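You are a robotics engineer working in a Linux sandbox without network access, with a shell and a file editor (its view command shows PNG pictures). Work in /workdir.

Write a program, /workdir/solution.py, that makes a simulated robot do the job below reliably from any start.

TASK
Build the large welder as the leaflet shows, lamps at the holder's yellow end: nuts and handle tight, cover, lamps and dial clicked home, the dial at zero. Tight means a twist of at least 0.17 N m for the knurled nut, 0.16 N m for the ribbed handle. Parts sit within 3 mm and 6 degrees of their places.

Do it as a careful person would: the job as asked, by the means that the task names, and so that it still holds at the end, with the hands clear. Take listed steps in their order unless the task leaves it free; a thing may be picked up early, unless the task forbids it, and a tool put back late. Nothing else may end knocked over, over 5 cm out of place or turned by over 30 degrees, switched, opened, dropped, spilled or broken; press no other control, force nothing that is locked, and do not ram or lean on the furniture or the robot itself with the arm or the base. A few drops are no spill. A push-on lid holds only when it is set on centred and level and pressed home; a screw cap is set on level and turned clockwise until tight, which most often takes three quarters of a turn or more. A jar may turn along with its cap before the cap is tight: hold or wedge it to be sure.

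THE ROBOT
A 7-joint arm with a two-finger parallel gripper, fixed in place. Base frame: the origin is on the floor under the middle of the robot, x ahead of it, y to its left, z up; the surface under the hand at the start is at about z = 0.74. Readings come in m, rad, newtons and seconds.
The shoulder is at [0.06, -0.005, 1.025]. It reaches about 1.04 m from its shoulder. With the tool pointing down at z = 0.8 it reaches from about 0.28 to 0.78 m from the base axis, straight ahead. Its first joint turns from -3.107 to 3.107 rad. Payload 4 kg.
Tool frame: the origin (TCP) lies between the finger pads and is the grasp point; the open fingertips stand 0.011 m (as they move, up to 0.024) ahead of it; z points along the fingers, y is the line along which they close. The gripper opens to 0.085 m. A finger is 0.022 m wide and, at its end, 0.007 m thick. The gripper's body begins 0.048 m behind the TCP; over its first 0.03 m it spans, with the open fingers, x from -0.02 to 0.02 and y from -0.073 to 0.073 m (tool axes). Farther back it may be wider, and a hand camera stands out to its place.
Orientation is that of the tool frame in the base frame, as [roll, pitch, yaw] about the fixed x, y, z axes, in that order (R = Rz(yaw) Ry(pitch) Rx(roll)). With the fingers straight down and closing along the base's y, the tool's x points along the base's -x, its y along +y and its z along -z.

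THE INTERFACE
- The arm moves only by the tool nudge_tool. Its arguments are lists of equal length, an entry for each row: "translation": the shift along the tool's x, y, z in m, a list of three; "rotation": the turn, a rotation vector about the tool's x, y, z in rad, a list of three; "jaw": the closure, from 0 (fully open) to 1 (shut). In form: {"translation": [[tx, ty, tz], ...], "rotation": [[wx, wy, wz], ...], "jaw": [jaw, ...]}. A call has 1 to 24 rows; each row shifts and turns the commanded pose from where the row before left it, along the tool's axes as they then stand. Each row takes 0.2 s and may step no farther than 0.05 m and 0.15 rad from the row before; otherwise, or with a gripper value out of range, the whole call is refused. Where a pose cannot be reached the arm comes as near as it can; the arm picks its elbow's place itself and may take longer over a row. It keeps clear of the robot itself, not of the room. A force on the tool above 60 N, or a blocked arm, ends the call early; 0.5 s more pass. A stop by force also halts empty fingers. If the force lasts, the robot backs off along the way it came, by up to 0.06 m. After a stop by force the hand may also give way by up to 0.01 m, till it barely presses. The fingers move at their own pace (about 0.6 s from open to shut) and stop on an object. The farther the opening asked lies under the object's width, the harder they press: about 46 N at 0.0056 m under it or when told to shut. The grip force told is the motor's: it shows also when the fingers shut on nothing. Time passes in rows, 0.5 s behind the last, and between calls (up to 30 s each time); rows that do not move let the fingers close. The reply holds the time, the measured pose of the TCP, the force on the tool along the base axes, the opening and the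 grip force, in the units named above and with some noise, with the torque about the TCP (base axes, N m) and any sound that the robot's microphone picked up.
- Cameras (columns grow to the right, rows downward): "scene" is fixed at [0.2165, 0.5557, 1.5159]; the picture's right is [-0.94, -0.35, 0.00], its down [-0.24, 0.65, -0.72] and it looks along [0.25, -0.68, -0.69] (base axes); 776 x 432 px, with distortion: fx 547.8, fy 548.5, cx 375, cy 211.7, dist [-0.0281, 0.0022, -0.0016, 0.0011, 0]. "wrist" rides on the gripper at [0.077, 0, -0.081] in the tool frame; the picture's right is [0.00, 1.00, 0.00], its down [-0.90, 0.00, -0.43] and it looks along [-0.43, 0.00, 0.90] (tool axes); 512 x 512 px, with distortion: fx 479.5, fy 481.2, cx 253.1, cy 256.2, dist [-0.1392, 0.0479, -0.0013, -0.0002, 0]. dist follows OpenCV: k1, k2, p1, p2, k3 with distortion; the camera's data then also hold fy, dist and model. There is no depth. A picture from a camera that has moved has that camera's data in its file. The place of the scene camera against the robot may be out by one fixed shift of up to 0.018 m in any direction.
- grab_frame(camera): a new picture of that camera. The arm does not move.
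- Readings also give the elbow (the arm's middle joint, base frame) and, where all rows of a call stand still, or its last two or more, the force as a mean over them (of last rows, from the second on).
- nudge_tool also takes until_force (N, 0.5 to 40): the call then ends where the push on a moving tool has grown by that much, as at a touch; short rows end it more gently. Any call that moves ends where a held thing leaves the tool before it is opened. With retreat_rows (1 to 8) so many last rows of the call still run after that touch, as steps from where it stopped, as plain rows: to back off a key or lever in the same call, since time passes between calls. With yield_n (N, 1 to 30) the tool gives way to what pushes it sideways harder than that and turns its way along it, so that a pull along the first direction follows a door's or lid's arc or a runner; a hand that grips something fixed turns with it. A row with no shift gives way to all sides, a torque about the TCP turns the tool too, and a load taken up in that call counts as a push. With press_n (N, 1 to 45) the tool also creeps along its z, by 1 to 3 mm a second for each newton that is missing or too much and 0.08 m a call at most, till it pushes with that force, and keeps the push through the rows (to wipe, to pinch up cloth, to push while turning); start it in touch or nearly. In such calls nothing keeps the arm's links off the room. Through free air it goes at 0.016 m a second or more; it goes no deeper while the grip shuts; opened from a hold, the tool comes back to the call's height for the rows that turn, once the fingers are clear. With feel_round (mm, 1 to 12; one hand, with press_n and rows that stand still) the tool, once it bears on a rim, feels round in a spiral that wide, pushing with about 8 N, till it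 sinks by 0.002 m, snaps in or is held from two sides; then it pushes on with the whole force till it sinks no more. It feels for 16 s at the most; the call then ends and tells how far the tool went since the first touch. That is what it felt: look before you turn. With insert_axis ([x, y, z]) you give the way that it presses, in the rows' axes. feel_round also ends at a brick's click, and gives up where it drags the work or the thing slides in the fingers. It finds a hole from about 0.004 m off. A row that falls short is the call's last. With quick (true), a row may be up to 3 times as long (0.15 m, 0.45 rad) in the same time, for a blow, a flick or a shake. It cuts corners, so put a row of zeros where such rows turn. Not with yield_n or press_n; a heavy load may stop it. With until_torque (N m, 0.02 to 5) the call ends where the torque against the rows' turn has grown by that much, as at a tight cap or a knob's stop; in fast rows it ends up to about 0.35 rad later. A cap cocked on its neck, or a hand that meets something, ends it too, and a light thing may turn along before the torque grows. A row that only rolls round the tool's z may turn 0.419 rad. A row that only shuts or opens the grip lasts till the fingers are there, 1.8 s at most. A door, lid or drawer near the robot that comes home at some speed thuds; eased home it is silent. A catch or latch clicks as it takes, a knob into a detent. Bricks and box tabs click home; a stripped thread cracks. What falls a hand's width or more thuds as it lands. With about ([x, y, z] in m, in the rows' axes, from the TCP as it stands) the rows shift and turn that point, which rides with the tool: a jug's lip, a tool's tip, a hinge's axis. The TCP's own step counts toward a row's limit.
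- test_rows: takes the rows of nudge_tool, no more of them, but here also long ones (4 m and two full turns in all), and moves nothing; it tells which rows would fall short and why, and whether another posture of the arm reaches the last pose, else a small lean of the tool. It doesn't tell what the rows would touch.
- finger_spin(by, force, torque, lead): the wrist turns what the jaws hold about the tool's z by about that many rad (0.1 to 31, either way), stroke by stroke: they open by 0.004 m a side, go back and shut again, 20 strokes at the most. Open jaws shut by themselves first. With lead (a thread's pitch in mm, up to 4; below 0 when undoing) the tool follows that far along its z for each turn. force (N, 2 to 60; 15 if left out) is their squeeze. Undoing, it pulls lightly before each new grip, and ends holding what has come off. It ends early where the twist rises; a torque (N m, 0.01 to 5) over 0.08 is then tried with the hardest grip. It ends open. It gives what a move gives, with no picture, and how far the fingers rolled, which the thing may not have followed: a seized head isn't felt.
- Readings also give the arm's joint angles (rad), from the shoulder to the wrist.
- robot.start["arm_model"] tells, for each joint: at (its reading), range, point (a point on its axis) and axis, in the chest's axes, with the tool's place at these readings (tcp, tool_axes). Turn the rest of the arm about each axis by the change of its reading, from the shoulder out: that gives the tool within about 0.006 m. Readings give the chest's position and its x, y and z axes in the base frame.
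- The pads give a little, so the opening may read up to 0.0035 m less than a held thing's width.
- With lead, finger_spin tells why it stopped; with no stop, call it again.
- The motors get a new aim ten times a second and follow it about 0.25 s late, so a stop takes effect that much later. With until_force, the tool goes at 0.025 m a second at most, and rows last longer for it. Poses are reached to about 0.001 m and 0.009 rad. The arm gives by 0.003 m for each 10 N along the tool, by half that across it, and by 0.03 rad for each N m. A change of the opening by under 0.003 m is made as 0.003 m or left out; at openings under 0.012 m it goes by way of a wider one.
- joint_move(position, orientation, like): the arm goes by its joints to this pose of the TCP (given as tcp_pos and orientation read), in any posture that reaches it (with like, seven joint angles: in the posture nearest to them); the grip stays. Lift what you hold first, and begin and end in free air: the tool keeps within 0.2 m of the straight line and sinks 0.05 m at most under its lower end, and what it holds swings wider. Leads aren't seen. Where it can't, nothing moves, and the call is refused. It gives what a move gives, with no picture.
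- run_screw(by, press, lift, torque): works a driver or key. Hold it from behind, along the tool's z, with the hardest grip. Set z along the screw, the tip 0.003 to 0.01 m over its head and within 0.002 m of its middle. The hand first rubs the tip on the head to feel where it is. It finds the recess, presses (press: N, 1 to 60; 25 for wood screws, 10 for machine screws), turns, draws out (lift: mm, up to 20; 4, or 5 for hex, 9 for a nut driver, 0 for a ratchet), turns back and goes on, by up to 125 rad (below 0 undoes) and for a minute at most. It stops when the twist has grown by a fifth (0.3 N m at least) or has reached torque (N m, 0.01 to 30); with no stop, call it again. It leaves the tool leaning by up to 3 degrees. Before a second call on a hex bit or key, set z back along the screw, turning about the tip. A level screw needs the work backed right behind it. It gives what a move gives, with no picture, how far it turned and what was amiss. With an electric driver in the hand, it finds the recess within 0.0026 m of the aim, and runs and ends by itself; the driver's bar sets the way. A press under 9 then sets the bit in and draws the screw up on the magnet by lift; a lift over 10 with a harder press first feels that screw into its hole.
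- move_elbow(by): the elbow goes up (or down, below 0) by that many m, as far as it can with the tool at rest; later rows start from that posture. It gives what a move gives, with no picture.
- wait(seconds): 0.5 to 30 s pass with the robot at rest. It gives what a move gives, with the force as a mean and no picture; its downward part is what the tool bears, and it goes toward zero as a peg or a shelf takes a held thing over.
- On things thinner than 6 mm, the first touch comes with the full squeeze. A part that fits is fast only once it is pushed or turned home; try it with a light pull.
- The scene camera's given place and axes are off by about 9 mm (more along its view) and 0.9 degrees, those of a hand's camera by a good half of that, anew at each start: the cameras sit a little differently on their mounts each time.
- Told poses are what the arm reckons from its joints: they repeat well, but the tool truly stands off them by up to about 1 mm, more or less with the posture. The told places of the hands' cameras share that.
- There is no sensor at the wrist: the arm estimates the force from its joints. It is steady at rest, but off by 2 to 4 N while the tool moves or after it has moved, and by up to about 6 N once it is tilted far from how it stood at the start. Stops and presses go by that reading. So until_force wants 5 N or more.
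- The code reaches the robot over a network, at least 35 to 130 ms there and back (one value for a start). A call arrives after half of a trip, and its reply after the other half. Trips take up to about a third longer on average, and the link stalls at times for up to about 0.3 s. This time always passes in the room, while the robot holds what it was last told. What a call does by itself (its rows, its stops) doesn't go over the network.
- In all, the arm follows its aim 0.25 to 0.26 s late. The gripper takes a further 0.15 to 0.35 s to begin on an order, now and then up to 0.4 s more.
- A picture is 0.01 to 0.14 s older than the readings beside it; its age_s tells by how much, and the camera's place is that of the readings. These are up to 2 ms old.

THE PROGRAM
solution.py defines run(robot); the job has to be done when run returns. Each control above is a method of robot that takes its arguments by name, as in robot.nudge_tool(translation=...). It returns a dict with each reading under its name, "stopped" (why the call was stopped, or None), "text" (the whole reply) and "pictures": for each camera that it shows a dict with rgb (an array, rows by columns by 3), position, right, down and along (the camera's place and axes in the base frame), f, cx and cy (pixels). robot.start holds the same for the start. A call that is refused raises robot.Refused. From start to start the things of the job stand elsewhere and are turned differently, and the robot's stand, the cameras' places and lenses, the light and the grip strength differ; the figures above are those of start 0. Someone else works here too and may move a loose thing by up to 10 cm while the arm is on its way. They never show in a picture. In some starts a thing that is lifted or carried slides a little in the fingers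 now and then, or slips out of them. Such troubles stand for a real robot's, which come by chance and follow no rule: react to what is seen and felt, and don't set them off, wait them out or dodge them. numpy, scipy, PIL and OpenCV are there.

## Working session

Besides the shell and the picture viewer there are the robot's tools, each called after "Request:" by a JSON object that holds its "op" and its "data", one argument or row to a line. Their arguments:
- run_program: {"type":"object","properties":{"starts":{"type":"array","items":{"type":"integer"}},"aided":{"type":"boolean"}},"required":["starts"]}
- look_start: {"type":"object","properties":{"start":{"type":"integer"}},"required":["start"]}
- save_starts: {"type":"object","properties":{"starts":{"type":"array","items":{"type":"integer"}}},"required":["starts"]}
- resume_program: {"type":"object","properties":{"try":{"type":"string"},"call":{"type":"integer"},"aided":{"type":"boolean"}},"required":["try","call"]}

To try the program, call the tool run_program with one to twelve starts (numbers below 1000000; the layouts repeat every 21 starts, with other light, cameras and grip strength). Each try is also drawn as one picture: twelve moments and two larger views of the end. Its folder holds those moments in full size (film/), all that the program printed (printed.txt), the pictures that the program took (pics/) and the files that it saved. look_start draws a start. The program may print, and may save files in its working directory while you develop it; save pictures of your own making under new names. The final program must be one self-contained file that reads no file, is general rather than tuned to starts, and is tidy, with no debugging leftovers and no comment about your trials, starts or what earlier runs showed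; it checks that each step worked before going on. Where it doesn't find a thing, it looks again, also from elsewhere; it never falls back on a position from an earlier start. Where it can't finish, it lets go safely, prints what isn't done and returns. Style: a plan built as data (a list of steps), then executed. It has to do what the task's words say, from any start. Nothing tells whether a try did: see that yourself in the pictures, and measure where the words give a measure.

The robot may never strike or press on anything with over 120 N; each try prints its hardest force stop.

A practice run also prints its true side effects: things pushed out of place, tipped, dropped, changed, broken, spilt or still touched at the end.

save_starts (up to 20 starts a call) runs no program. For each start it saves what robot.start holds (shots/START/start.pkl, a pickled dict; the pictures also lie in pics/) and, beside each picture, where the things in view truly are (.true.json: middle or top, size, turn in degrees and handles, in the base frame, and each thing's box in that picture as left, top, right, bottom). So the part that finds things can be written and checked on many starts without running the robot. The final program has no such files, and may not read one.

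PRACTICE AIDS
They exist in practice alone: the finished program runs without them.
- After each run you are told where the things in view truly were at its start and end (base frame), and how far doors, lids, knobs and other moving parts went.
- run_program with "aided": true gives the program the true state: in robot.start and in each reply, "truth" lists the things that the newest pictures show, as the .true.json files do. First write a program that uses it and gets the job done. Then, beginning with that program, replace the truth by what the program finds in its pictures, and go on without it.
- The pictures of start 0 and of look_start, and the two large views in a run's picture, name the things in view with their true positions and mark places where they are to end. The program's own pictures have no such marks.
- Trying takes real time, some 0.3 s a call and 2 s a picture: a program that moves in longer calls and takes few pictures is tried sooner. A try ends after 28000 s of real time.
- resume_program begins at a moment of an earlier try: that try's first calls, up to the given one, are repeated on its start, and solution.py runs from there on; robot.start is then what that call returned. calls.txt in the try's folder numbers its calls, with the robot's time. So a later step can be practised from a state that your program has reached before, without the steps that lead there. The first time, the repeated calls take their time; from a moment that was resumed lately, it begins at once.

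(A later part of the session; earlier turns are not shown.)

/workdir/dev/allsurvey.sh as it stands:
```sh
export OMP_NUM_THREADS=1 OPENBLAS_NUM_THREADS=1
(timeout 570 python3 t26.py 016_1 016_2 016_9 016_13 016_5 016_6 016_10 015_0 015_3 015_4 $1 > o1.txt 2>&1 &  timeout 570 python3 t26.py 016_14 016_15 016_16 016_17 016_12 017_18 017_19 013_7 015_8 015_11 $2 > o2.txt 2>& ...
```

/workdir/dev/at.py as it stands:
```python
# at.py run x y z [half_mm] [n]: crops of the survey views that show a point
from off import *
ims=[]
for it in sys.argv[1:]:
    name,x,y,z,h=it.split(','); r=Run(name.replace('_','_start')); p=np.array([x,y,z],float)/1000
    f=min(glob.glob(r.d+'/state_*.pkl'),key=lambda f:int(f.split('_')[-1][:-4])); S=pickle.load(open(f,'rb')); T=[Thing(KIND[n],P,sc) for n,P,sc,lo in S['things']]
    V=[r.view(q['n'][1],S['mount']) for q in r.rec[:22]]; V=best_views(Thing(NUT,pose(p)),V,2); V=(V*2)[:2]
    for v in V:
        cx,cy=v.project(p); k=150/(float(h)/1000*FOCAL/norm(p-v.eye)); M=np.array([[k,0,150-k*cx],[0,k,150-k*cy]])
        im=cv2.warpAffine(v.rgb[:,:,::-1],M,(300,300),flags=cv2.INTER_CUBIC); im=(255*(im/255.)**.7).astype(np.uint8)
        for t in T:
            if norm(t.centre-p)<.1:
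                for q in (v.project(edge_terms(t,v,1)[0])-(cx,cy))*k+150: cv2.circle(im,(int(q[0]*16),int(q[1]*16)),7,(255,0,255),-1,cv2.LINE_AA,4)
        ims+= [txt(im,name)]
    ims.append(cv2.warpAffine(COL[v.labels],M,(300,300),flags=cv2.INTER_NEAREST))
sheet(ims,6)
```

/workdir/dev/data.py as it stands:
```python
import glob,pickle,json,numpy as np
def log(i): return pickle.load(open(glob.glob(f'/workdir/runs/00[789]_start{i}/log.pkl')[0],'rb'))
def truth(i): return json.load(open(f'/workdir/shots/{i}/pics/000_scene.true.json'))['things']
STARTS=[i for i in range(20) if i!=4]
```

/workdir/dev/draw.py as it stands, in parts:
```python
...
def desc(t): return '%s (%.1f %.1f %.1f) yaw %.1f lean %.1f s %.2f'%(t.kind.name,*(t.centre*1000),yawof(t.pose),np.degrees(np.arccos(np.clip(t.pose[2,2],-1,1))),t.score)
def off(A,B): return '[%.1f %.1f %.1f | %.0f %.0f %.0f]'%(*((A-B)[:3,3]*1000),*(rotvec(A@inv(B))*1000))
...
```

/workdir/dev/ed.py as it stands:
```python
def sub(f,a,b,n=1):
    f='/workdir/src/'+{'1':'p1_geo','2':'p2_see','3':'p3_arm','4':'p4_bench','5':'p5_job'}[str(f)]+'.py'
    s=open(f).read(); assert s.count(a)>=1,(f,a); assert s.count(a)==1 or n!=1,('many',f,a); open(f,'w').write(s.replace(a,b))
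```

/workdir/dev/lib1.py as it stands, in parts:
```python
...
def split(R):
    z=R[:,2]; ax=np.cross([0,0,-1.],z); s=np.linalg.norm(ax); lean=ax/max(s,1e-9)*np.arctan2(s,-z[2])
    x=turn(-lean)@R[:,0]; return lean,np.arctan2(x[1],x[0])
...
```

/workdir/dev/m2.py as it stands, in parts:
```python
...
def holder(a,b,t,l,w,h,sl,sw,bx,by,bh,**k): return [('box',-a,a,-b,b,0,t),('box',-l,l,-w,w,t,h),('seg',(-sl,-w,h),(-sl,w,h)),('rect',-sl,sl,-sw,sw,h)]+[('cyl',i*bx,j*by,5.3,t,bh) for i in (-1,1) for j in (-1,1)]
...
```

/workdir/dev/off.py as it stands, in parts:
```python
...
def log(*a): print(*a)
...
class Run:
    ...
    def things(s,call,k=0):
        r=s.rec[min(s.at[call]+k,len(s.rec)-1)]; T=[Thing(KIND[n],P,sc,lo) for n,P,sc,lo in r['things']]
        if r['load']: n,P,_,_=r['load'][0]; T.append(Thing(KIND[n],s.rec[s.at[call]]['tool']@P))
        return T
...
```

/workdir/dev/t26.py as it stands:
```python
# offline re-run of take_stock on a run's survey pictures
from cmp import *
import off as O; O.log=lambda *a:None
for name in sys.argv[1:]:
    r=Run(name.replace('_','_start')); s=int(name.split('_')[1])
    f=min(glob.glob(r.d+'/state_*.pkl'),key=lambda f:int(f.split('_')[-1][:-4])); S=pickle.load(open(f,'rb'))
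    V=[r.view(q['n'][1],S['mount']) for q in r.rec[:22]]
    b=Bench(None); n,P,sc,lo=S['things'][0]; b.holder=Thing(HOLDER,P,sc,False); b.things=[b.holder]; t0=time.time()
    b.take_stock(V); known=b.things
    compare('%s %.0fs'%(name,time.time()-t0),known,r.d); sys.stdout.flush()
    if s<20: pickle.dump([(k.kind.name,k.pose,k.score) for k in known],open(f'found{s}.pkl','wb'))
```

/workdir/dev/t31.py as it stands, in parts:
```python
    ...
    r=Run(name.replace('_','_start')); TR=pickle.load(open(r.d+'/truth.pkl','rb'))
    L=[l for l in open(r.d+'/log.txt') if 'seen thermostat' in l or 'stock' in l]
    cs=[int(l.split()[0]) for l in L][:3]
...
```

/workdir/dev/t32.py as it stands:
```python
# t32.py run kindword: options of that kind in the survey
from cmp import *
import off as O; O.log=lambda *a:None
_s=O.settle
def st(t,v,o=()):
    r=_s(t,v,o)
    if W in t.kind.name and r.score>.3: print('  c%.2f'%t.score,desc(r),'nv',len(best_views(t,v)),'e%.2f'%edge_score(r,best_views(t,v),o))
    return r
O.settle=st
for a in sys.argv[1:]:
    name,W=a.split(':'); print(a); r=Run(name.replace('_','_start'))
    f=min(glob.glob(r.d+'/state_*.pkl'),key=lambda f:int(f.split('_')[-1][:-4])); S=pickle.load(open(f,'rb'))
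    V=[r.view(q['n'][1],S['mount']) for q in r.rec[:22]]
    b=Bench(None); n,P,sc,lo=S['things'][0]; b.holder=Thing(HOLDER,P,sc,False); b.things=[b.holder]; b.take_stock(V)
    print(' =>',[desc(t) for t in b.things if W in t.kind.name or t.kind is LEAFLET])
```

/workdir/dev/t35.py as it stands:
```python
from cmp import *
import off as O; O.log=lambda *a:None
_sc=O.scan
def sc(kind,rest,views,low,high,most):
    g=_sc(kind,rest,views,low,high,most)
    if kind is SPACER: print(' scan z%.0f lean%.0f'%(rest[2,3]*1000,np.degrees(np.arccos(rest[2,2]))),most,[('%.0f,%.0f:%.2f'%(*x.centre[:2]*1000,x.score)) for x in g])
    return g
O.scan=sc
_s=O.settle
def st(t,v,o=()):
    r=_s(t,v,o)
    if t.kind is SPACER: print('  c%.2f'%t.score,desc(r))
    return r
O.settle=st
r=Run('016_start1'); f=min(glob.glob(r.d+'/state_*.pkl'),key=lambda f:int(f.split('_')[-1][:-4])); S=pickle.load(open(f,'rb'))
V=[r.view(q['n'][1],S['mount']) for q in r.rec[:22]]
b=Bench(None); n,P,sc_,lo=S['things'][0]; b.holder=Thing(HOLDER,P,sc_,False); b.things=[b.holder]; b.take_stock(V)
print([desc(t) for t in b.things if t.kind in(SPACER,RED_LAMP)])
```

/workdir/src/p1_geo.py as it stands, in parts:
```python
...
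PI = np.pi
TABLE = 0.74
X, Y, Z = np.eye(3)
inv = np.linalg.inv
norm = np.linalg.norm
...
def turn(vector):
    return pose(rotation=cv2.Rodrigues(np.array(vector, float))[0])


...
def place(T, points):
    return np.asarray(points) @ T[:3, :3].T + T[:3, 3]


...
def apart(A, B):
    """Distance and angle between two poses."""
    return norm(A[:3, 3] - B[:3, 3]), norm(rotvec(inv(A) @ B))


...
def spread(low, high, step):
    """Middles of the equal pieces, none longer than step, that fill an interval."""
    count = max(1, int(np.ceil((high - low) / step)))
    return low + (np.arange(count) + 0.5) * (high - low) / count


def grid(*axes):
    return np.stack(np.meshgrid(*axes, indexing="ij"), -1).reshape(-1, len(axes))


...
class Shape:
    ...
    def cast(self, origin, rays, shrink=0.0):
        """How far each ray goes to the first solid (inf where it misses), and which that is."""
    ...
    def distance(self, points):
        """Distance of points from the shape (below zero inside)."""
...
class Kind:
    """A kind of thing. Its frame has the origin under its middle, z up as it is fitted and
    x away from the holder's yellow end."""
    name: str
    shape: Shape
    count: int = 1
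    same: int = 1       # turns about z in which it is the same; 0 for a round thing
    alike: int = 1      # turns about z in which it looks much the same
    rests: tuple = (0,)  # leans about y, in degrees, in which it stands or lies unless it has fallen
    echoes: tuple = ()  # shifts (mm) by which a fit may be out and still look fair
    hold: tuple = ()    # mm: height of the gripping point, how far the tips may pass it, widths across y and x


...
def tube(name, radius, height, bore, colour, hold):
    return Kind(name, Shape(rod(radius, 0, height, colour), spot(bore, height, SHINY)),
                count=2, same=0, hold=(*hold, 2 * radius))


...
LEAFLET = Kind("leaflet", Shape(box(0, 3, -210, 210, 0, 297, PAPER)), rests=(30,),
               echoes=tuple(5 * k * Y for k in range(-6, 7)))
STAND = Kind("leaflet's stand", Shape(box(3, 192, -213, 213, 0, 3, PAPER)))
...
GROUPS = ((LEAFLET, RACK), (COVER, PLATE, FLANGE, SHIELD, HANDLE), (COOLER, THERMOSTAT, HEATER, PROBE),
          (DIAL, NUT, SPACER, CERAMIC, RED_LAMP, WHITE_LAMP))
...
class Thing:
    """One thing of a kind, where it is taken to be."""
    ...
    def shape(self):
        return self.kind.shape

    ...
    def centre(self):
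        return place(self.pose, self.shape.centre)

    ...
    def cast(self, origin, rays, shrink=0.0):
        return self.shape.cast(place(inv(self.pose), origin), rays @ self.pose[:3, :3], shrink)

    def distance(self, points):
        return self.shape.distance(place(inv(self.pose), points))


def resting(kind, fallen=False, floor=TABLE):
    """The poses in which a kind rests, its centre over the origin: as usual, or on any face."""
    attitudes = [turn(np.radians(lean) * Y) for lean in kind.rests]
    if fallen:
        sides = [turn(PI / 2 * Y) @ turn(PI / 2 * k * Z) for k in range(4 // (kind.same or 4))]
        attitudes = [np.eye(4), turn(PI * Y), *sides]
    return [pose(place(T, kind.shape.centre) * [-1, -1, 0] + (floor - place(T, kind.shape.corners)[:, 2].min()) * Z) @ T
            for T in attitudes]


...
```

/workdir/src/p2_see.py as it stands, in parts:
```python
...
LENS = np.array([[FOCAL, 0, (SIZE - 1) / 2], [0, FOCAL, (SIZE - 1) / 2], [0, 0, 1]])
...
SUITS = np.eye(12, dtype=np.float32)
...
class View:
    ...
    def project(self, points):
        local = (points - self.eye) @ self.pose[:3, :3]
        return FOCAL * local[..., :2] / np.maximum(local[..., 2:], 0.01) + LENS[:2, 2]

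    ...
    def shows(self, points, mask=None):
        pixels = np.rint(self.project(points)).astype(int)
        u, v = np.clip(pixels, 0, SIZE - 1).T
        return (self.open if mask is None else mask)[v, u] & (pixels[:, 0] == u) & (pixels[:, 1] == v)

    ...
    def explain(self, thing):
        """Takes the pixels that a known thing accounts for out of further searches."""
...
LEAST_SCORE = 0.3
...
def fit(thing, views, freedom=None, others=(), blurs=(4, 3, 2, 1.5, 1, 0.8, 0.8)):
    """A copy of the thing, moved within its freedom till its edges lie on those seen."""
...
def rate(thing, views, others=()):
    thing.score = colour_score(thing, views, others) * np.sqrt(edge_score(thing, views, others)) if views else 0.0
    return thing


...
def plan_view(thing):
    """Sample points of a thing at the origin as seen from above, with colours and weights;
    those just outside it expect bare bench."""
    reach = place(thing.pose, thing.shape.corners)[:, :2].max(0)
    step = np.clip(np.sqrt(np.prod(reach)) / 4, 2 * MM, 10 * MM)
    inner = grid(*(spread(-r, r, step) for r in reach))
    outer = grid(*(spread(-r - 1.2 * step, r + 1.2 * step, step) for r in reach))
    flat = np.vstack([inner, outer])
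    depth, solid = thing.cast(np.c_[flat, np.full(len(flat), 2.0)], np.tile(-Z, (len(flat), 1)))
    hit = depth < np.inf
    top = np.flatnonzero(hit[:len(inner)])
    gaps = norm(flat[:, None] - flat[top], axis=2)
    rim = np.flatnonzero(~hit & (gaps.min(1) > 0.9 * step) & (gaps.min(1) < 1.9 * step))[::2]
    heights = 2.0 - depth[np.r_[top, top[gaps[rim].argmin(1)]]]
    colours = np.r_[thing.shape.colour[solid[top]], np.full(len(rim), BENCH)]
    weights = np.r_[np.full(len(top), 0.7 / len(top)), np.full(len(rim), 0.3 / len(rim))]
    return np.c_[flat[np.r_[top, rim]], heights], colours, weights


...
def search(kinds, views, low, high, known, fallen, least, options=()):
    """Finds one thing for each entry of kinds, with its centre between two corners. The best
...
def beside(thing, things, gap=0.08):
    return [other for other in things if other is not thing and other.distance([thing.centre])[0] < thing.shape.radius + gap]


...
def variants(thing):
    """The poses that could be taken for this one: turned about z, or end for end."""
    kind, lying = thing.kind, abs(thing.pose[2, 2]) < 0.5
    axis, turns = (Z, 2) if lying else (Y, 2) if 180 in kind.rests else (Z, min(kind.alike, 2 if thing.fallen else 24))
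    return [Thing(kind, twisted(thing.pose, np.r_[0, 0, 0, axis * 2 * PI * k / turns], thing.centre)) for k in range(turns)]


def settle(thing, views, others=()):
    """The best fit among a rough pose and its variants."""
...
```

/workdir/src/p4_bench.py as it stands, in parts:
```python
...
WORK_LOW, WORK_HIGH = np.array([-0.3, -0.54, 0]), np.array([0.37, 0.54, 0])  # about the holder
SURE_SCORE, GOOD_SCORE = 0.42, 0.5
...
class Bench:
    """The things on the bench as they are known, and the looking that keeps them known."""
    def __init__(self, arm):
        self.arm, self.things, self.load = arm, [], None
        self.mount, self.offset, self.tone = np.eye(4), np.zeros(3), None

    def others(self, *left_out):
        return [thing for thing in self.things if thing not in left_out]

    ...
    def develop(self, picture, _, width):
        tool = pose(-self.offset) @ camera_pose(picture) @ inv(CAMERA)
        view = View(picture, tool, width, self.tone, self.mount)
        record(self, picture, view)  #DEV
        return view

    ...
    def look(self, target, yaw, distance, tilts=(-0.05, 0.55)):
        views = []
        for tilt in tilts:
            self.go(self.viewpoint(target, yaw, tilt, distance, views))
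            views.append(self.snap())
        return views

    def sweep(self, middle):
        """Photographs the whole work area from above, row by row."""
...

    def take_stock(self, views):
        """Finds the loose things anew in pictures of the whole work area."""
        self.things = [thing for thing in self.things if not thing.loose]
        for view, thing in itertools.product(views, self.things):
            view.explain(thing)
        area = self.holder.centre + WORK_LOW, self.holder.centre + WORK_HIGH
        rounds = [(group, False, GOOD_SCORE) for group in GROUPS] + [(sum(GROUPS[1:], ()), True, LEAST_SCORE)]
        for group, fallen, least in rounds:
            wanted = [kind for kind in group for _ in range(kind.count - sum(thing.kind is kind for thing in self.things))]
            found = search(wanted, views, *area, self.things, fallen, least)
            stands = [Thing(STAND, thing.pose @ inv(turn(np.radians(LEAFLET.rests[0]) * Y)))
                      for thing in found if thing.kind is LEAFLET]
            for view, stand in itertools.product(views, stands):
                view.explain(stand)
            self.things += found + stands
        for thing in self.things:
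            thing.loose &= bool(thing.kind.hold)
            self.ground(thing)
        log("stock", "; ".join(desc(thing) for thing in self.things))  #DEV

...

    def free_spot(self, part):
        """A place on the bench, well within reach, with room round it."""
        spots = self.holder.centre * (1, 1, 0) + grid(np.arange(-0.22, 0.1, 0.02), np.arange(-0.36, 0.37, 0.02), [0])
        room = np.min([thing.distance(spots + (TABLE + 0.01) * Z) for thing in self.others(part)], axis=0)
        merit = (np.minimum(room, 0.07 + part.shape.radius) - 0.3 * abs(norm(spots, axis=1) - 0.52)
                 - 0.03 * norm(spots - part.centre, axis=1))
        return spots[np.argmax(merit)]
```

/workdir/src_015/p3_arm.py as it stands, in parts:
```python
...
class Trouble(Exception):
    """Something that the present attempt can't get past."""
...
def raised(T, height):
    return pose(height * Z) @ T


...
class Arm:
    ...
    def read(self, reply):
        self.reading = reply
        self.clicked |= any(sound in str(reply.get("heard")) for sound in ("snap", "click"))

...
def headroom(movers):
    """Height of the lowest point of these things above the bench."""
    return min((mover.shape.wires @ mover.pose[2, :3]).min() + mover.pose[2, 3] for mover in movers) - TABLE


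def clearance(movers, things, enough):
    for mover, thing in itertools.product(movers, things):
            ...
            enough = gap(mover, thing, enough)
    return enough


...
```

```bash
cd /workdir/dev && export OMP_NUM_THREADS=1 OPENBLAS_NUM_THREADS=1 && python3 - <<'E'
from ed import sub
sub(2,"np.full(len(top), 0.7 / len(top)), np.full(len(rim), 0.3 / len(rim))","np.full(len(top), 0.62 / len(top)), np.full(len(rim), 0.38 / len(rim))")
E
python3 t35.py | cut -c1-220 | grep -v "z7[5-9]\|z8"; bash allsurvey.sh
```

```text
 scan z740 lean0 4 ['786,137:0.80', '550,-183:0.76', '550,-203:0.74', '550,-237:0.73']
  c0.73 short spacer (786.6 137.2 748.4) yaw 0.0 lean 0.0 s 0.71
 scan z740 lean0 9 ['550,-183:0.76', '550,-203:0.74', '550,-237:0.73', '550,-223:0.72', '550,-211:0.71', '548,-265:0.71', '712,263:0.71', '550,-255:0.70', '718,271:0.70']
 scan z749 lean90 9 ['550,-183:0.84', '710,265:0.79', '550,-201:0.79', '648,259:0.78', '508,261:0.78', '594,263:0.78', '720,271:0.78', '712,259:0.78', '652,275:0.78']
 scan z746 lean0 2 ['550,-185:0.76', '550,-201:0.74']
 scan z748 lean0 2 ['901,-376:0.60', '881,-250:0.60']
  c0.50 short spacer (713.5 259.2 749.0) yaw -8.6 lean 88.7 s 0.38
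  c0.49 short spacer (709.5 264.2 750.4) yaw 141.3 lean 93.7 s 0.35
  c0.46 short spacer (652.0 274.7 746.5) yaw 167.9 lean 92.6 s 0.35
  c0.46 short spacer (594.4 263.9 743.8) yaw 61.9 lean 90.2 s 0.30
  c0.46 short spacer (713.3 262.5 747.0) yaw 0.0 lean 0.0 s 0.35
  c0.46 short spacer (718.8 271.0 745.4) yaw 0.0 lean 0.0 s 0.36
  c0.46 short spacer (718.9 270.0 751.5) yaw 7.2 lean 91.4 s 0.37
  c0.44 short spacer (720.6 270.4 754.3) yaw 180.0 lean 174.3 s 0.37
  c0.44 short spacer (718.7 269.0 765.8) yaw 156.2 lean 88.6 s 0.36
  c0.44 short spacer (507.3 261.3 750.5) yaw 89.7 lean 90.0 s 0.31
  c0.43 short spacer (648.0 259.6 747.0) yaw -22.9 lean 92.1 s 0.31
['short spacer (786.6 137.2 746.9) yaw 0.0 lean 0.0 s 0.71', 'red lamp (643.9 -193.2 761.5) yaw -61.9 lean 90.0 s 0.58', 'short spacer (718.8 271.0 746.9) yaw 0.0 lean 0.0 s 0.36']
016_1 32s MISS [] short s 0.36
     short spacer [ 640. -198.  747.] -46.0 0 -> red lamp (643.9 -193.2 761.5) yaw -61.9 lean 90.0 s 0.58
016_2 24s MISS [] 
016_9 30s MISS [] 
016_13 23s MISS [] 
     red panel lamp [633.  71. 748.] -72.0 90 -> rack (675.5 109.6 752.5) yaw -90.0 lean 0.0 s 0.83
016_5 29s MISS [] 
016_6 24s MISS [] 
016_10 22s MISS [] 
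015_0 24s MISS [] 
     red panel lamp [762.  23. 748.] -90.0 90 -> red lamp (758.5 22.7 758.7) yaw 91.7 lean 90.0 s 0.56
015_3 25s MISS [] 
015_4 25s MISS [] 
016_14 19s MISS [] tempera 0.52 cartrid 0.51
     long-spindle thermostat [ 461. -123.  759.] 7.0 0 -> thermostat (458.5 -123.3 759.0) yaw -173.7 lean 0.0 s 0.59
016_15 28s MISS [] red lam 0.50
     ceramic spacer [790. 165. 752.] 65.0 0 -> ceramic spacer (787.2 165.8 751.7) yaw 0.0 lean 0.0 s 0.74
016_16 25s MISS [] ceramic 0.52
016_17 25s MISS [] 
016_12 17s MISS [] 
017_18 27s MISS [] 
017_19 22s MISS [] 
013_7 23s MISS [] 
015_8 23s MISS [] 
015_11 24s MISS [] ceramic 0.46
```

```bash
cd /workdir/dev && export OMP_NUM_THREADS=1 OPENBLAS_NUM_THREADS=1 && python3 t32.py 016_13:red | cut -c1-200; python3 at.py 016_13,633,71,748,60 016_1,550,-200,750,80 015_0,762,23,748,60 016_14,461,-123,750,50
```

```text
016_13:red
  c0.56 red lamp (633.4 71.2 744.8) yaw 101.0 lean 90.0 s 0.49 nv 4 e0.64
  c0.55 red lamp (636.8 -185.1 763.8) yaw 180.0 lean 180.0 s 0.42 nv 4 e0.45
  c0.51 red lamp (620.9 -217.1 757.5) yaw 180.0 lean 180.0 s 0.58 nv 4 e0.54
 => ['leaflet (853.2 -90.4 872.8) yaw -0.1 lean 30.0 s 0.81', 'red lamp (620.9 -217.1 752.0) yaw 180.0 lean 180.0 s 0.58']
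```

View /workdir/view/a.png

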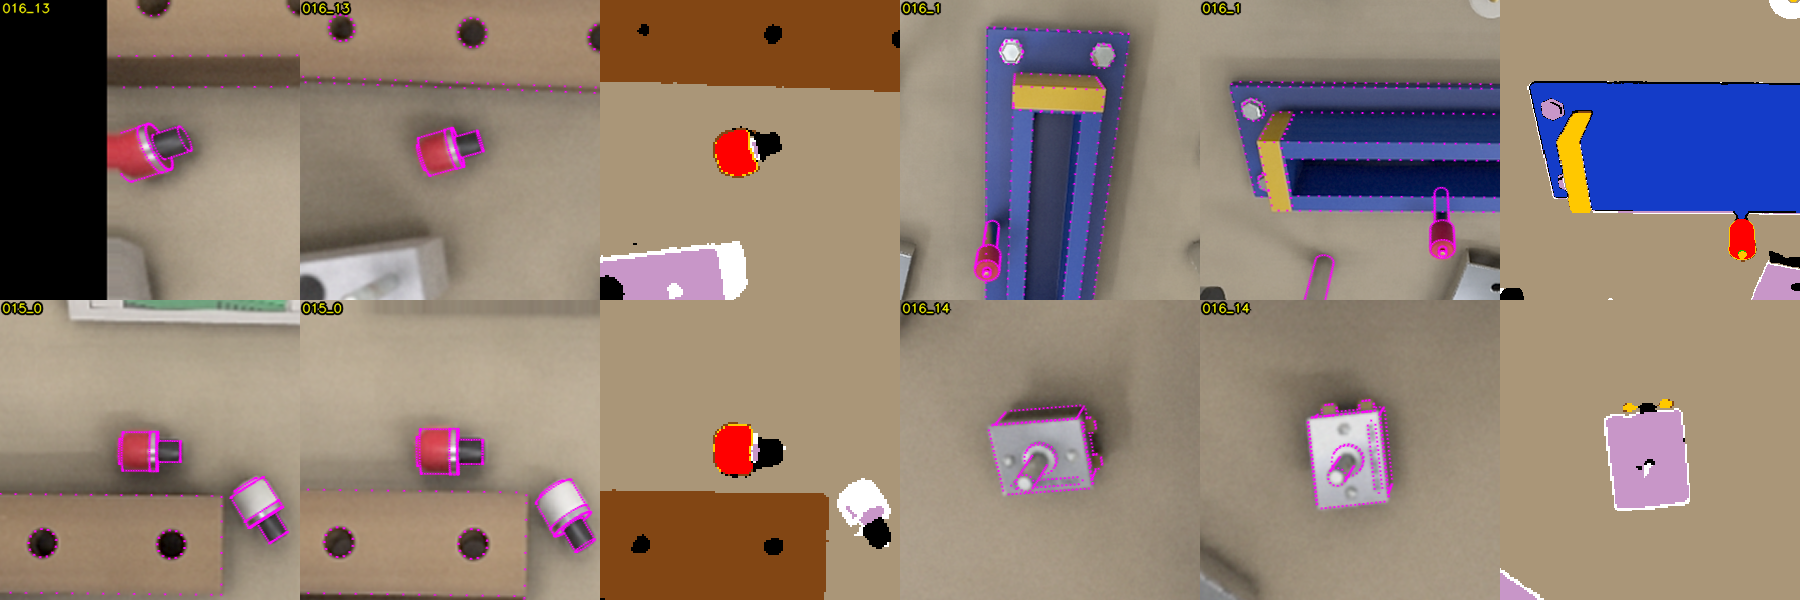

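```bash
cd /workdir/dev && export OMP_NUM_THREADS=1 OPENBLAS_NUM_THREADS=1 && python3 t32.py 016_13:probe | cut -c1-200; python3 at.py 016_13,621,-217,752,50 016_13,637,-185,763,50
```

```text
016_13:probe
  c0.57 temperature probe (485.4 199.6 765.7) yaw 0.0 lean 0.0 s 0.56 nv 4 e0.73
 => ['leaflet (853.2 -90.4 872.8) yaw -0.1 lean 30.0 s 0.81', 'temperature probe (485.4 199.6 765.1) yaw 0.0 lean 0.0 s 0.56']
```

View /workdir/view/a.png

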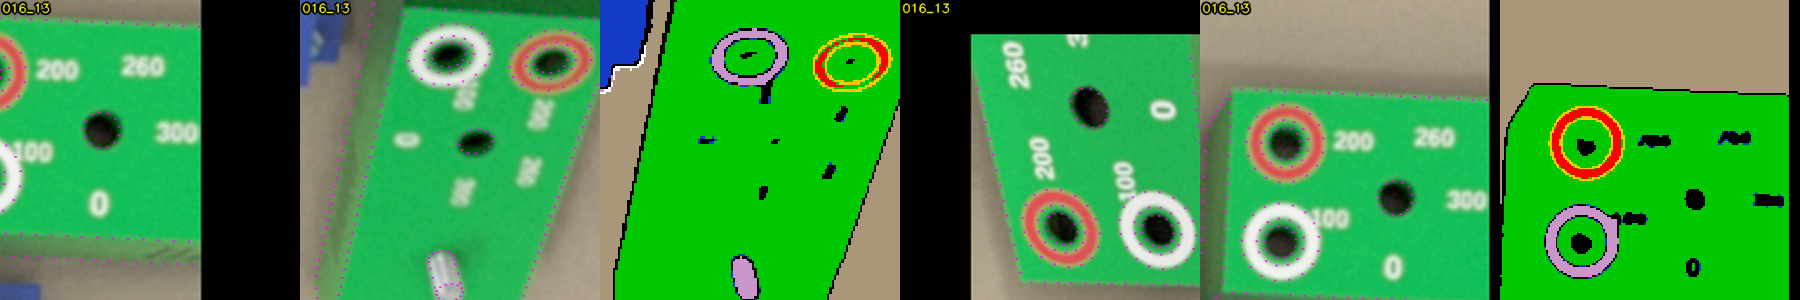

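```bash
cd /workdir/dev && export OMP_NUM_THREADS=1 OPENBLAS_NUM_THREADS=1 && python3 - <<'E'
from ed import sub
sub(2,'''        """The thing's colours on a window of the picture (-1 beside it, -2 where others show),
        and that window."""''','''        """The thing's colours on a window of the picture (-1 beside it, -2 where others show
        there, -3 where they hide it), and that window."""''')
sub(2,'''            colours[other.cast(self.eye, rays)[0] < depth] = -2
''','''            colours = np.where(other.cast(self.eye, rays)[0] < depth, -2 - (depth < np.inf), colours)
''')
sub(2,'''        if not within.any():
            continue
        total += (within & view.open[window]).sum()
''','''        if not within.any():
            continue
        total += ((within + 0.5 * (colours == -3)) * view.open[window]).sum()
''')
sub(2,'''            suits = np.resize(np.uint8(SUITS[colour] * 100), 256)
            sums = np.zeros((size[1], size[0], 2), np.float32)
            for view in views:
                pair = cv2.merge([cv2.LUT(view.labels, suits) * view.free, view.free.view(np.uint8)])
                sums += cv2.warpPerspective(pair, LENS @ (inv(view.pose) @ plane)[:3], size,
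                                            flags=cv2.INTER_NEAREST | cv2.WARP_INVERSE_MAP)
            layers[colour, level] = (sums[..., 0] / 100 + (0.3 if colour == BENCH else 0.1)) / (sums[..., 1] + 0.3)
''','''            neutral = 1.0 if colour == BENCH else 0.33
            votes = np.uint8(100 * np.c_[np.r_[SUITS[colour], 0.2 * neutral, 0], [1] * len(SUITS) + [0.2, 0]])
            sums = np.zeros((size[1], size[0], 2), np.float32)
            for view, code in zip(views, codes):
                seen = cv2.warpPerspective(code, LENS @ (inv(view.pose) @ plane)[:3], size, borderValue=len(votes) - 1,
                                           flags=cv2.INTER_NEAREST | cv2.WARP_INVERSE_MAP)
                sums += cv2.LUT(cv2.merge([seen, seen]), np.resize(votes, (256, 1, 2)))
            layers[colour, level] = (sums[..., 0] + 30 * neutral) / (sums[..., 1] + 30)
''')
sub(2,'''    layers = {}

''','''    codes = [np.where(view.free, view.labels, len(SUITS) + np.uint8(~view.open)) for view in views]
    layers = {}

''')
sub(2,'''    wanted, found = list(kinds), []
    while options:''','''    options = [option for option in options if all(other.distance([option.centre])[0] > -0.003 for other in known)]
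    wanted, found = list(kinds), []
    while options:''')
sub(2,"kinds.count(kind) + 1 + (floor == TABLE) * (1 + 6 * fallen))","kinds.count(kind) + 1 + (floor == TABLE) * (2 + 12 * fallen))")
E
python3 t35.py | cut -c1-320 | grep -v "z7[5-9]\|z8"; bash allsurvey.sh
```

```text
 scan z740 lean0 5 ['786,137:0.80', '712,263:0.71', '718,271:0.70', '494,275:0.70', '574,287:0.69']
  c0.73 short spacer (786.6 137.2 748.4) yaw 0.0 lean 0.0 s 0.71
  c0.53 short spacer (786.4 137.4 749.2) yaw 0.0 lean 0.0 s 0.70
  c0.46 short spacer (713.3 262.5 747.0) yaw 0.0 lean 0.0 s 0.35
  c0.46 short spacer (718.8 271.0 745.4) yaw 0.0 lean 0.0 s 0.36
  c0.45 short spacer (651.4 272.1 761.4) yaw 0.0 lean 0.0 s 0.34
  c0.44 short spacer (718.7 269.3 756.6) yaw 0.0 lean 0.0 s 0.33
  c0.41 short spacer (572.1 289.1 741.8) yaw 0.0 lean 0.0 s 0.30
  c0.40 short spacer (494.8 275.4 748.4) yaw 0.0 lean 0.0 s 0.28
 scan z740 lean0 16 ['712,263:0.71', '718,271:0.70', '494,275:0.70', '574,287:0.69', '656,273:0.69', '726,271:0.69', '650,275:0.68', '502,275:0.68', '566,287:0.67', '550,-187:0.67', '580,285:0.66', '550,-203:0.66', '720,257:0.66', '640,-199:0.66', '508,261:0.66', '596,265:0.66']
 scan z749 lean90 16 ['710,261:0.79', '648,259:0.78', '508,261:0.78', '594,263:0.78', '720,271:0.78', '652,275:0.78', '716,259:0.78', '502,273:0.78', '578,285:0.78', '508,271:0.78', '714,267:0.77', '728,261:0.77', '728,269:0.77', '658,271:0.77', '496,275:0.77', '570,247:0.77']
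 scan z746 lean0 2 ['550,-185:0.67', '550,-201:0.66']
 scan z748 lean0 2 ['881,-250:0.58', '881,-88:0.58']
  c0.71 short spacer (641.2 -199.2 746.6) yaw 0.0 lean 0.0 s 0.71
  c0.58 short spacer (641.2 -199.1 746.5) yaw 180.0 lean 178.7 s 0.73
  c0.48 short spacer (712.2 260.6 746.0) yaw 52.8 lean 83.2 s 0.38
  c0.48 short spacer (717.2 269.9 742.3) yaw -179.9 lean 174.5 s 0.35
  c0.48 short spacer (507.5 269.1 749.6) yaw -13.3 lean 89.8 s 0.30
  c0.47 short spacer (505.1 272.3 747.2) yaw 180.0 lean 178.3 s 0.33
  c0.47 short spacer (650.1 273.3 750.7) yaw 179.9 lean 175.9 s 0.35
  c0.47 short spacer (714.0 261.5 747.5) yaw 179.9 lean 171.0 s 0.36
  c0.47 short spacer (726.5 269.2 751.7) yaw -14.5 lean 91.9 s 0.38
  c0.46 short spacer (652.0 274.7 746.5) yaw 167.9 lean 92.6 s 0.35
  c0.46 short spacer (651.1 272.1 758.4) yaw 179.9 lean 175.7 s 0.35
  c0.46 short spacer (717.9 257.7 751.5) yaw 0.0 lean 0.0 s 0.34
  c0.46 short spacer (654.9 271.5 749.4) yaw 179.9 lean 171.6 s 0.33
  c0.46 short spacer (594.4 263.9 743.8) yaw 61.9 lean 90.2 s 0.30
  c0.46 short spacer (713.3 262.5 747.0) yaw 0.0 lean 0.0 s 0.35
  c0.46 short spacer (718.8 271.0 745.4) yaw 0.0 lean 0.0 s 0.36
['short spacer (786.6 137.2 746.9) yaw 0.0 lean 0.0 s 0.71', 'red lamp (643.9 -193.2 761.0) yaw -61.9 lean 90.0 s 0.58', 'short spacer (641.2 -199.2 746.9) yaw 0.0 lean 0.0 s 0.71']
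016_1 35s MISS [] 
016_2 26s MISS [] 
016_9 36s MISS [] 
016_13 29s MISS [] red lam 0.49
016_5 30s MISS [] 
016_6 26s MISS [] 
016_10 23s MISS [] 
015_0 26s MISS [] 
     red panel lamp [762.  23. 748.] -90.0 90 -> red lamp (758.5 22.7 758.7) yaw 91.7 lean 90.0 s 0.56
015_3 29s MISS [] 
015_4 28s MISS [] 
016_14 21s MISS [] tempera 0.52 cartrid 0.51
     long-spindle thermostat [ 461. -123.  759.] 7.0 0 -> thermostat (458.5 -123.3 759.0) yaw -173.7 lean 0.0 s 0.59
016_15 31s MISS [] red lam 0.50
     ceramic spacer [790. 165. 752.] 65.0 0 -> ceramic spacer (787.2 165.8 751.7) yaw 0.0 lean 0.0 s 0.74
016_16 28s MISS [] ceramic 0.52
016_17 29s MISS [] 
016_12 18s MISS [] 
017_18 31s MISS [] 
017_19 24s MISS [] 
013_7 26s MISS [] 
015_8 25s MISS [] 
015_11 29s MISS [] ceramic 0.46
```

```bash
cd /workdir/dev && export OMP_NUM_THREADS=1 OPENBLAS_NUM_THREADS=1 && python3 - <<'E'
from ed import sub
# --- p1
sub(1,'''    echoes: tuple = ()  # shifts''','''    ends: int = 1       # 2 where it is the same upside down
    echoes: tuple = ()  # shifts''')
sub(1,"count=2, same=0, hold=(*hold, 2 * radius))","count=2, same=0, ends=2, hold=(*hold, 2 * radius))")
sub(1,"        attitudes = [np.eye(4), turn(PI * Y), *sides]","        attitudes = [np.eye(4), *sides] + [turn(PI * Y)] * (kind.ends == 1)")
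# --- p2
sub(2,"(floor == TABLE) * (2 + 12 * fallen))","(floor == TABLE) * (2 + fallen * int(14 * norm(high - low))))")
# --- p4
s=open('/workdir/src/p4_bench.py').read()
a=s.index('    def take_stock'); b=s.index('    def free_spot')
s=s[:a]+'''    def sightings(self, thing, views):
        """The views in which nothing hides the top of the thing."""
        top = thing.centre + 0.9 * (place(thing.pose, thing.shape.corners)[:, 2].max() - thing.centre[2]) * Z
        return [view for view in views if view.shows(top[None])[0]
                and all(other.cast(view.eye, (top - view.eye)[None])[0][0] > 1 for other in self.others(thing))]

    def take_stock(self, views):
        """Finds the things that aren't known, or are no longer in their places, in pictures of the whole work area."""
        for thing in self.things:
            clear = self.sightings(thing, views)
            if thing.loose and clear and settle(thing, clear, beside(thing, self.things)).score < LEAST_SCORE:
                thing.score = 0
        self.things = [thing for thing in self.things if thing.score or not thing.loose]
        for view, thing in itertools.product(views, self.things):
            view.explain(thing)
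        area = self.holder.centre + WORK_LOW, self.holder.centre + WORK_HIGH
        rounds = [(group, False, GOOD_SCORE) for group in GROUPS] + [(sum(GROUPS, ()), True, LEAST_SCORE)]
        for group, fallen, least in rounds:
            wanted = [kind for kind in group for _ in range(kind.count - sum(thing.kind is kind for thing in self.things))]
            found = search(wanted, views, *area, self.things, fallen, least)
            stands = [Thing(STAND, thing.pose @ inv(turn(np.radians(LEAFLET.rests[0]) * Y)))
                      for thing in found if thing.kind is LEAFLET]
            for view, stand in itertools.product(views, stands):
                view.explain(stand)
            self.things += found + stands
        for thing in self.things:
            thing.loose &= bool(thing.kind.hold)
            self.ground(thing)
        log("stock", "; ".join(desc(thing) for thing in self.things))  #DEV

    def ground(self, thing):
        """Sets a loose thing down on what lies under its middle."""
        if thing.loose:
            origin = thing.centre + (headroom([thing]) + TABLE + 0.008 - thing.centre[2]) * Z
            drops = [other.cast(origin, -Z[None])[0][0] for other in beside(thing, self.things, 0.0)]
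            floor = origin[2] - min([drop for drop in drops if drop > 0] + [origin[2] - TABLE])
            rise = floor - TABLE - headroom([thing])
            if abs(rise) < 0.006:
                thing.pose = raised(thing.pose, rise)

    def refresh(self, views, part, reach):
        """Brings a part and the loose things within reach of it up to date. One that isn't found gets score 0."""
        middle, options = part.centre, {}
        near = [thing for thing in self.things if thing.distance([middle])[0] < reach + 0.15]
        for thing in near:
            if thing is part or thing.loose and thing.distance([middle])[0] < reach and self.sightings(thing, views) == views:
                seen = settle(thing, views, beside(thing, self.things))
                log("  seen", desc(seen), off(seen.pose, thing.pose), np.array([100 * rate(fit(v, views), views).score for v in variants(seen)]) if 1 < len(variants(seen)) < 5 else "")  #DEV
                if thing is part or seen.score < GOOD_SCORE:
                    options[thing] = seen
                else:
                    self.adopt(thing, seen)
        for view, thing in itertools.product(views, near):
            if thing not in options:
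                view.explain(thing)
        doubtful = not part.score or any(seen.score < GOOD_SCORE for seen in options.values())
        reach = reach + 0.1 if doubtful else 0.015
        found = search([thing.kind for thing in options], views, middle - reach, middle + reach,
                       self.others(*options), True, SURE_SCORE, options.values())
        for thing in options:
            same = [seen for seen in found if seen.kind is thing.kind]
            seen = min(same, key=lambda seen: norm(seen.centre - thing.centre), default=Thing(thing.kind, thing.pose))
            found = [other for other in found if other is not seen]
            apart(seen.pose, options[thing].pose)[0] > 0.002 and log("  SOUGHT", desc(seen))  #DEV
            self.adopt(thing, seen)

    def adopt(self, thing, seen):
        thing.pose, thing.score = seen.pose, seen.score
        self.ground(thing)

    def locate(self, part, yaw):
        """Measures a part from close by, looking farther round where it isn't in its place."""
        close = 0.15 + 1.2 * part.shape.radius
        for _ in range(5):
            before, distance = part.centre, close if part.score else 0.36
            try:
                views = self.look(before, yaw, distance)
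            except Trouble:
                part.score = 0
                raise
            self.refresh(views, part, 0.06 if part.score else 0.14)
            if part.score and distance == close and norm(part.centre - before) < 0.04:
                return True
            if not part.score and distance != close:
                break
        return False

    def choose(self, kind):
        """The loose part of this kind to take next. While any is missing, the whole bench is searched first."""
        def parts():
            return [thing for thing in self.things if thing.kind is kind and thing.loose]

        if not parts() or any(thing.loose and not thing.score for thing in self.things):
            self.take_stock([self.develop(*shot) for shot in self.sweep(self.holder.centre)])
        if not parts():
            raise Trouble(f"no {kind.name} is to be seen")
        return max(parts(), key=lambda part: (part is self.latest, part.score > SURE_SCORE,
                                              clearance([part], self.others(part), 0.05)))

'''+s[b:]
s=s.replace("self.arm, self.things, self.load = arm, [], None","self.arm, self.things, self.load, self.latest = arm, [], None, None")
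open('/workdir/src/p4_bench.py','w').write(s)
E
cat > t36.py <<'E'
# replay of the close looks of a run through refresh: t36.py 015_8 ...
from cmp import *
import off as O,re
L=[]; O.log=lambda *a:L.append(' '.join(map(str,a)))
for name in sys.argv[1:]:
    r=Run(name.replace('_','_start')); lines=open(r.d+'/log.txt').read().splitlines(); done=set(); t0=time.time(); n=0; out=[]
    for l in lines:
        w=l.split()
        if len(w)>2 and w[2]=='seen' and int(w[0]) not in done:
            c=int(w[0]); done.add(c); cs=[x for x in r.at if x<=c][-2:]
            V=[r.view(x) for x in cs]; b=Bench(None); b.things=r.things(cs[-1]); b.holder=b.things[0]
            v=V[-1]; part=min([t for t in b.things if t.loose],key=lambda t:norm(v.project(t.centre)-271.5)); before=Thing(part.kind,part.pose,part.score)
            L.clear(); b.refresh(V,part,.06); n+=1
            s=[x for x in L if 'SOUGHT' in x]
            if s or part.fallen or part.score<.55: print(name,c,part.kind.name,'%.2f'%part.score,'FALLEN'*part.fallen,[x[9:] for x in s],flush=True)
    print(name,n,'looks %.1fs each'%((time.time()-t0)/n))
E
(timeout 550 python3 t36.py 015_8 015_0 015_3 > o1.txt 2>&1 & timeout 550 python3 t36.py 015_11 015_4 > o2.txt 2>&1; wait); cat o1.txt o2.txt | cut -c1-250
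```

```text
015_8 150 ceramic spacer 0.48  []
Traceback (most recent call last):
  File "/workdir/dev/t36.py", line 13, in <module>
    L.clear(); b.refresh(V,part,.06); n+=1
               ~~~~~~~~~^^^^^^^^^^^^
  File "/workdir/src/p4_bench.py", line 189, in refresh
    found = search([thing.kind for thing in options], views, middle - reach, middle + reach,
  File "/workdir/src/p2_see.py", line 317, in search
    for guess in scan(kind, rest, views, *area, kinds.count(kind) + 1 + (floor == TABLE) * (2 + fallen * int(14 * norm(high - low))))]
                 ~~~~^^^^^^^^^^^^^^^^^^^^^^^^^^^^^^^^^^^^^^^^^^^^^^^^^^^^^^^^^^^^^^^^^^^^^^^^^^^^^^^^^^^^^^^^^^^^^^^^^^^^^^^^^^^^^^^^
  File "/workdir/src/p2_see.py", line 261, in scan
    points, colours, weights = plan_view(Thing(kind, rest))
                               ~~~~~~~~~^^^^^^^^^^^^^^^^^^^
  File "/workdir/src/p2_see.py", line 252, in plan_view
    rim = np.flatnonzero(~hit & (gaps.min(1) > 0.9 * step) & (gaps.min(1) < 1.9 * step))[::2]
                                 ~~~~~~~~^^^
ValueError: zero-size array to reduction operation minimum which has no identity
015_11 110 cartridge heater 0.68 FALLEN ['cartridge heater (726.5 105.0 746.8) yaw -90.3 lean 86.3 s 0.68']
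015_11 114 cartridge heater 0.00 FALLEN []
015_11 121 cartridge heater 0.79 FALLEN ['cartridge heater (799.6 136.8 747.0) yaw 8.0 lean 85.7 s 0.79']
015_11 125 cartridge heater 0.77 FALLEN []
015_11 143 cartridge heater 0.73 FALLEN []
015_11 198 ceramic spacer 0.49  []
Traceback (most recent call last):
  File "/workdir/dev/t36.py", line 13, in <module>
    L.clear(); b.refresh(V,part,.06); n+=1
               ~~~~~~~~~^^^^^^^^^^^^
  File "/workdir/src/p4_bench.py", line 189, in refresh
    found = search([thing.kind for thing in options], views, middle - reach, middle + reach,
  File "/workdir/src/p2_see.py", line 317, in search
    for guess in scan(kind, rest, views, *area, kinds.count(kind) + 1 + (floor == TABLE) * (2 + fallen * int(14 * norm(high - low))))]
                 ~~~~^^^^^^^^^^^^^^^^^^^^^^^^^^^^^^^^^^^^^^^^^^^^^^^^^^^^^^^^^^^^^^^^^^^^^^^^^^^^^^^^^^^^^^^^^^^^^^^^^^^^^^^^^^^^^^^^
  File "/workdir/src/p2_see.py", line 261, in scan
    points, colours, weights = plan_view(Thing(kind, rest))
                               ~~~~~~~~~^^^^^^^^^^^^^^^^^^^
  File "/workdir/src/p2_see.py", line 252, in plan_view
    rim = np.flatnonzero(~hit & (gaps.min(1) > 0.9 * step) & (gaps.min(1) < 1.9 * step))[::2]
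                                 ~~~~~~~~^^^
ValueError: zero-size array to reduction operation minimum which has no identity
```

```bash
cd /workdir/dev && export OMP_NUM_THREADS=1 OPENBLAS_NUM_THREADS=1 && python3 - <<'E'
from ed import sub
sub(2,"    inner = grid(*(spread(-r, r, step) for r in reach))\n","    inner = np.vstack([grid(*(spread(-r, r, step) for r in reach)), place(thing.pose, thing.shape.middle[0])[:2]])\n")
E
sed -i 's/            s=\[x for x in L if .SOUGHT. in x\]/            s=[x for x in L if "SOUGHT" in x]; SC.setdefault(part.kind.name,[]).append(round(part.score*100))/; s/^L=\[\]; /SC={}; L=[]; /' t36.py; echo 'print(SC)' >> t36.py
(timeout 550 python3 t36.py 015_8 015_0 015_3 > o1.txt 2>&1 & timeout 550 python3 t36.py 015_11 015_4 > o2.txt 2>&1; wait); cat o1.txt o2.txt | cut -c1-600
```

```text
015_8 150 ceramic spacer 0.48  []
015_8 24 looks 1.4s each
015_0 299 mounting flange 0.74 FALLEN ['thermostat (499.1 -2.1 754.9) yaw 29.0 lean 85.1 s 0.55', 'mounting flange (501.1 -79.0 751.6) yaw 118.7 lean 176.0 s 0.74']
015_0 303 mounting flange 0.81 FALLEN ['thermostat (596.5 -89.0 833.1) yaw 42.8 lean 88.1 s 0.56', 'mounting flange (499.8 -77.6 753.9) yaw 119.4 lean 173.8 s 0.81']
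015_0 307 thermostat 0.65 FALLEN ['thermostat (597.0 -65.6 833.4) yaw -42.1 lean 89.5 s 0.65', 'mounting flange (497.7 -72.2 747.9) yaw 118.5 lean 176.4 s 0.66']
015_0 311 thermostat 0.61 FALLEN ['thermostat (596.9 -67.5 832.3) yaw -41.1 lean 88.9 s 0.61', 'mounting flange (497.4 -71.9 747.5) yaw -61.4 lean 176.3 s 0.65']
015_0 315 thermostat 0.50 FALLEN ['thermostat (441.1 -39.4 758.7) yaw -150.3 lean 79.6 s 0.50']
015_0 319 thermostat 0.58 FALLEN ['thermostat (611.7 -53.0 837.1) yaw -88.5 lean 176.1 s 0.58', 'mounting flange (497.3 -72.2 747.5) yaw 118.5 lean 176.1 s 0.64']
015_0 323 thermostat 0.60 FALLEN ['thermostat (594.8 -68.0 832.8) yaw -42.4 lean 88.4 s 0.60', 'mounting flange (497.2 -71.8 747.7) yaw -61.4 lean 176.0 s 0.64']
015_0 328 mounting flange 0.65 FALLEN ['thermostat (606.0 -93.7 832.0) yaw 133.8 lean 88.6 s 0.66', 'mounting flange (497.7 -78.2 750.1) yaw 121.5 lean 173.5 s 0.65']
015_0 332 thermostat 0.59 FALLEN ['thermostat (595.3 -67.7 833.0) yaw -41.9 lean 87.9 s 0.59', 'mounting flange (497.4 -72.0 747.7) yaw 118.6 lean 176.0 s 0.65']
015_0 336 thermostat 0.59 FALLEN ['thermostat (597.1 -66.8 832.7) yaw -41.3 lean 90.4 s 0.59', 'mounting flange (497.6 -72.2 747.8) yaw -61.5 lean 176.3 s 0.66']
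015_0 340 thermostat 0.48 FALLEN ['thermostat (440.7 -38.2 758.9) yaw -150.9 lean 79.8 s 0.48']
015_0 344 thermostat 0.60 FALLEN ['thermostat (592.8 -69.8 832.9) yaw -50.4 lean 89.4 s 0.60', 'mounting flange (497.6 -72.1 748.1) yaw 118.5 lean 176.2 s 0.66']
015_0 348 thermostat 0.59 FALLEN ['thermostat (596.9 -67.6 832.5) yaw -40.7 lean 88.9 s 0.59', 'mounting flange (497.5 -71.9 748.0) yaw 118.5 lean 175.9 s 0.65']
015_0 353 mounting flange 0.69 FALLEN ['thermostat (599.9 -60.5 835.9) yaw -1.0 lean 101.8 s 0.59', 'mounting flange (498.4 -77.8 750.8) yaw -59.3 lean 176.0 s 0.69']
015_0 357 thermostat 0.61 FALLEN ['thermostat (592.6 -69.9 832.8) yaw -50.3 lean 89.5 s 0.61', 'mounting flange (497.4 -72.0 748.1) yaw 118.5 lean 176.1 s 0.65']
015_0 361 thermostat 0.65 FALLEN ['thermostat (597.0 -67.1 832.5) yaw -41.5 lean 90.0 s 0.65', 'mounting flange (497.7 -72.1 747.9) yaw -61.5 lean 176.3 s 0.66']
015_0 365 thermostat 0.47 FALLEN ['thermostat (470.2 -3.3 757.7) yaw 118.5 lean 80.1 s 0.47']
015_0 369 thermostat 0.63 FALLEN ['thermostat (597.2 -67.3 833.0) yaw -42.0 lean 89.3 s 0.63', 'mounting flange (497.8 -72.1 748.0) yaw 118.5 lean 176.5 s 0.67']
015_0 373 thermostat 0.63 FALLEN ['thermostat (595.3 -66.8 833.0) yaw -51.0 lean 90.6 s 0.63', 'mounting flange (497.3 -71.6 747.9) yaw 118.5 lean 176.1 s 0.65']
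015_0 378 mounting flange 0.65 FALLEN ['thermostat (599.1 -65.1 833.7) yaw 3.4 lean 95.6 s 0.55', 'mounting flange (498.3 -78.3 749.9) yaw 121.3 lean 175.9 s 0.65']
015_0 382 thermostat 0.59 FALLEN ['thermostat (594.9 -69.8 833.3) yaw -42.4 lean 89.0 s 0.59', 'mounting flange (497.8 -72.0 747.9) yaw -61.5 lean 176.7 s 0.65']
015_0 386 thermostat 0.58 FALLEN ['thermostat (597.1 -66.0 833.4) yaw -41.5 lean 88.6 s 0.58', 'mounting flange (497.7 -72.1 748.0) yaw -61.5 lean 176.6 s 0.66']
015_0 390 thermostat 0.47 FALLEN ['thermostat (444.3 -37.7 757.9) yaw -148.5 lean 91.8 s 0.47']
015_0 394 thermostat 0.62 FALLEN ['thermostat (592.5 -69.8 832.7) yaw -51.1 lean 90.4 s 0.62', 'mounting flange (497.3 -72.1 747.7) yaw -61.5 lean 176.3 s 0.66']
015_0 398 thermostat 0.63 FALLEN ['thermostat (595.0 -67.5 833.0) yaw -41.2 lean 89.8 s 0.63', 'mounting flange (497.3 -72.1 748.0) yaw 118.5 lean 176.5 s 0.65']
015_0 36 looks 12.9s each
015_3 136 cartridge heater 0.76 FALLEN ['cartridge heater (467.1 -212.4 747.7) yaw -179.8 lean 88.6 s 0.76']
015_3 140 cartridge heater 0.69 FALLEN []
015_3 144 cooler 0.78  ['cooler (461.6 -237.8 748.2) yaw -170.4 lean 0.0 s 0.78']
015_3 162 cartridge heater 0.68 FALLEN ['cartridge heater (467.0 -209.2 747.6) yaw -179.5 lean 86.7 s 0.68']
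015_3 180 cartridge heater 0.73 FALLEN ['cartridge heater (409.4 -270.4 745.5) yaw -117.9 lean 85.8 s 0.73']
015_11 110 cartridge heater 0.68 FALLEN ['cartridge heater (726.5 105.0 746.8) yaw -90.3 lean 86.3 s 0.68']
015_11 114 cartridge heater 0.00 FALLEN []
015_11 121 cartridge heater 0.79 FALLEN ['cartridge heater (799.6 136.8 747.0) yaw 8.0 lean 85.7 s 0.79']
015_11 125 cartridge heater 0.77 FALLEN []
015_11 143 cartridge heater 0.73 FALLEN []
015_11 198 ceramic spacer 0.49  []
015_11 420 thermostat 0.51  []
015_11 29 looks 1.4s each
015_4 148 ceramic spacer 0.48  []
015_4 560 red lamp 0.64  ['red lamp (407.8 -318.9 747.0) yaw -120.5 lean 90.0 s 0.64']
015_4 26 looks 1.9s each
{'heating plate': [83, 81], 'temperature probe': [61, 56], 'cartridge heater': [76, 68, 0, 79, 77, 73, 66, 66, 68], 'ceramic spacer': [49, 65, 48, 66], 'heat shield': [76, 70], 'short spacer': [79, 83, 79, 82], 'mounting flange': [88, 86], 'knurled nut': [84, 85, 83, 82, 82, 83], 'thermostat': [51, 72], 'cooler': [85, 85, 81], 'cover': [76, 73], 'dial': [76, 71], 'white lamp': [75, 74, 67, 64], 'red lamp': [66, 61, 62, 64], 'handle': [86, 87, 85, 84, 81, 80, 81]}
```

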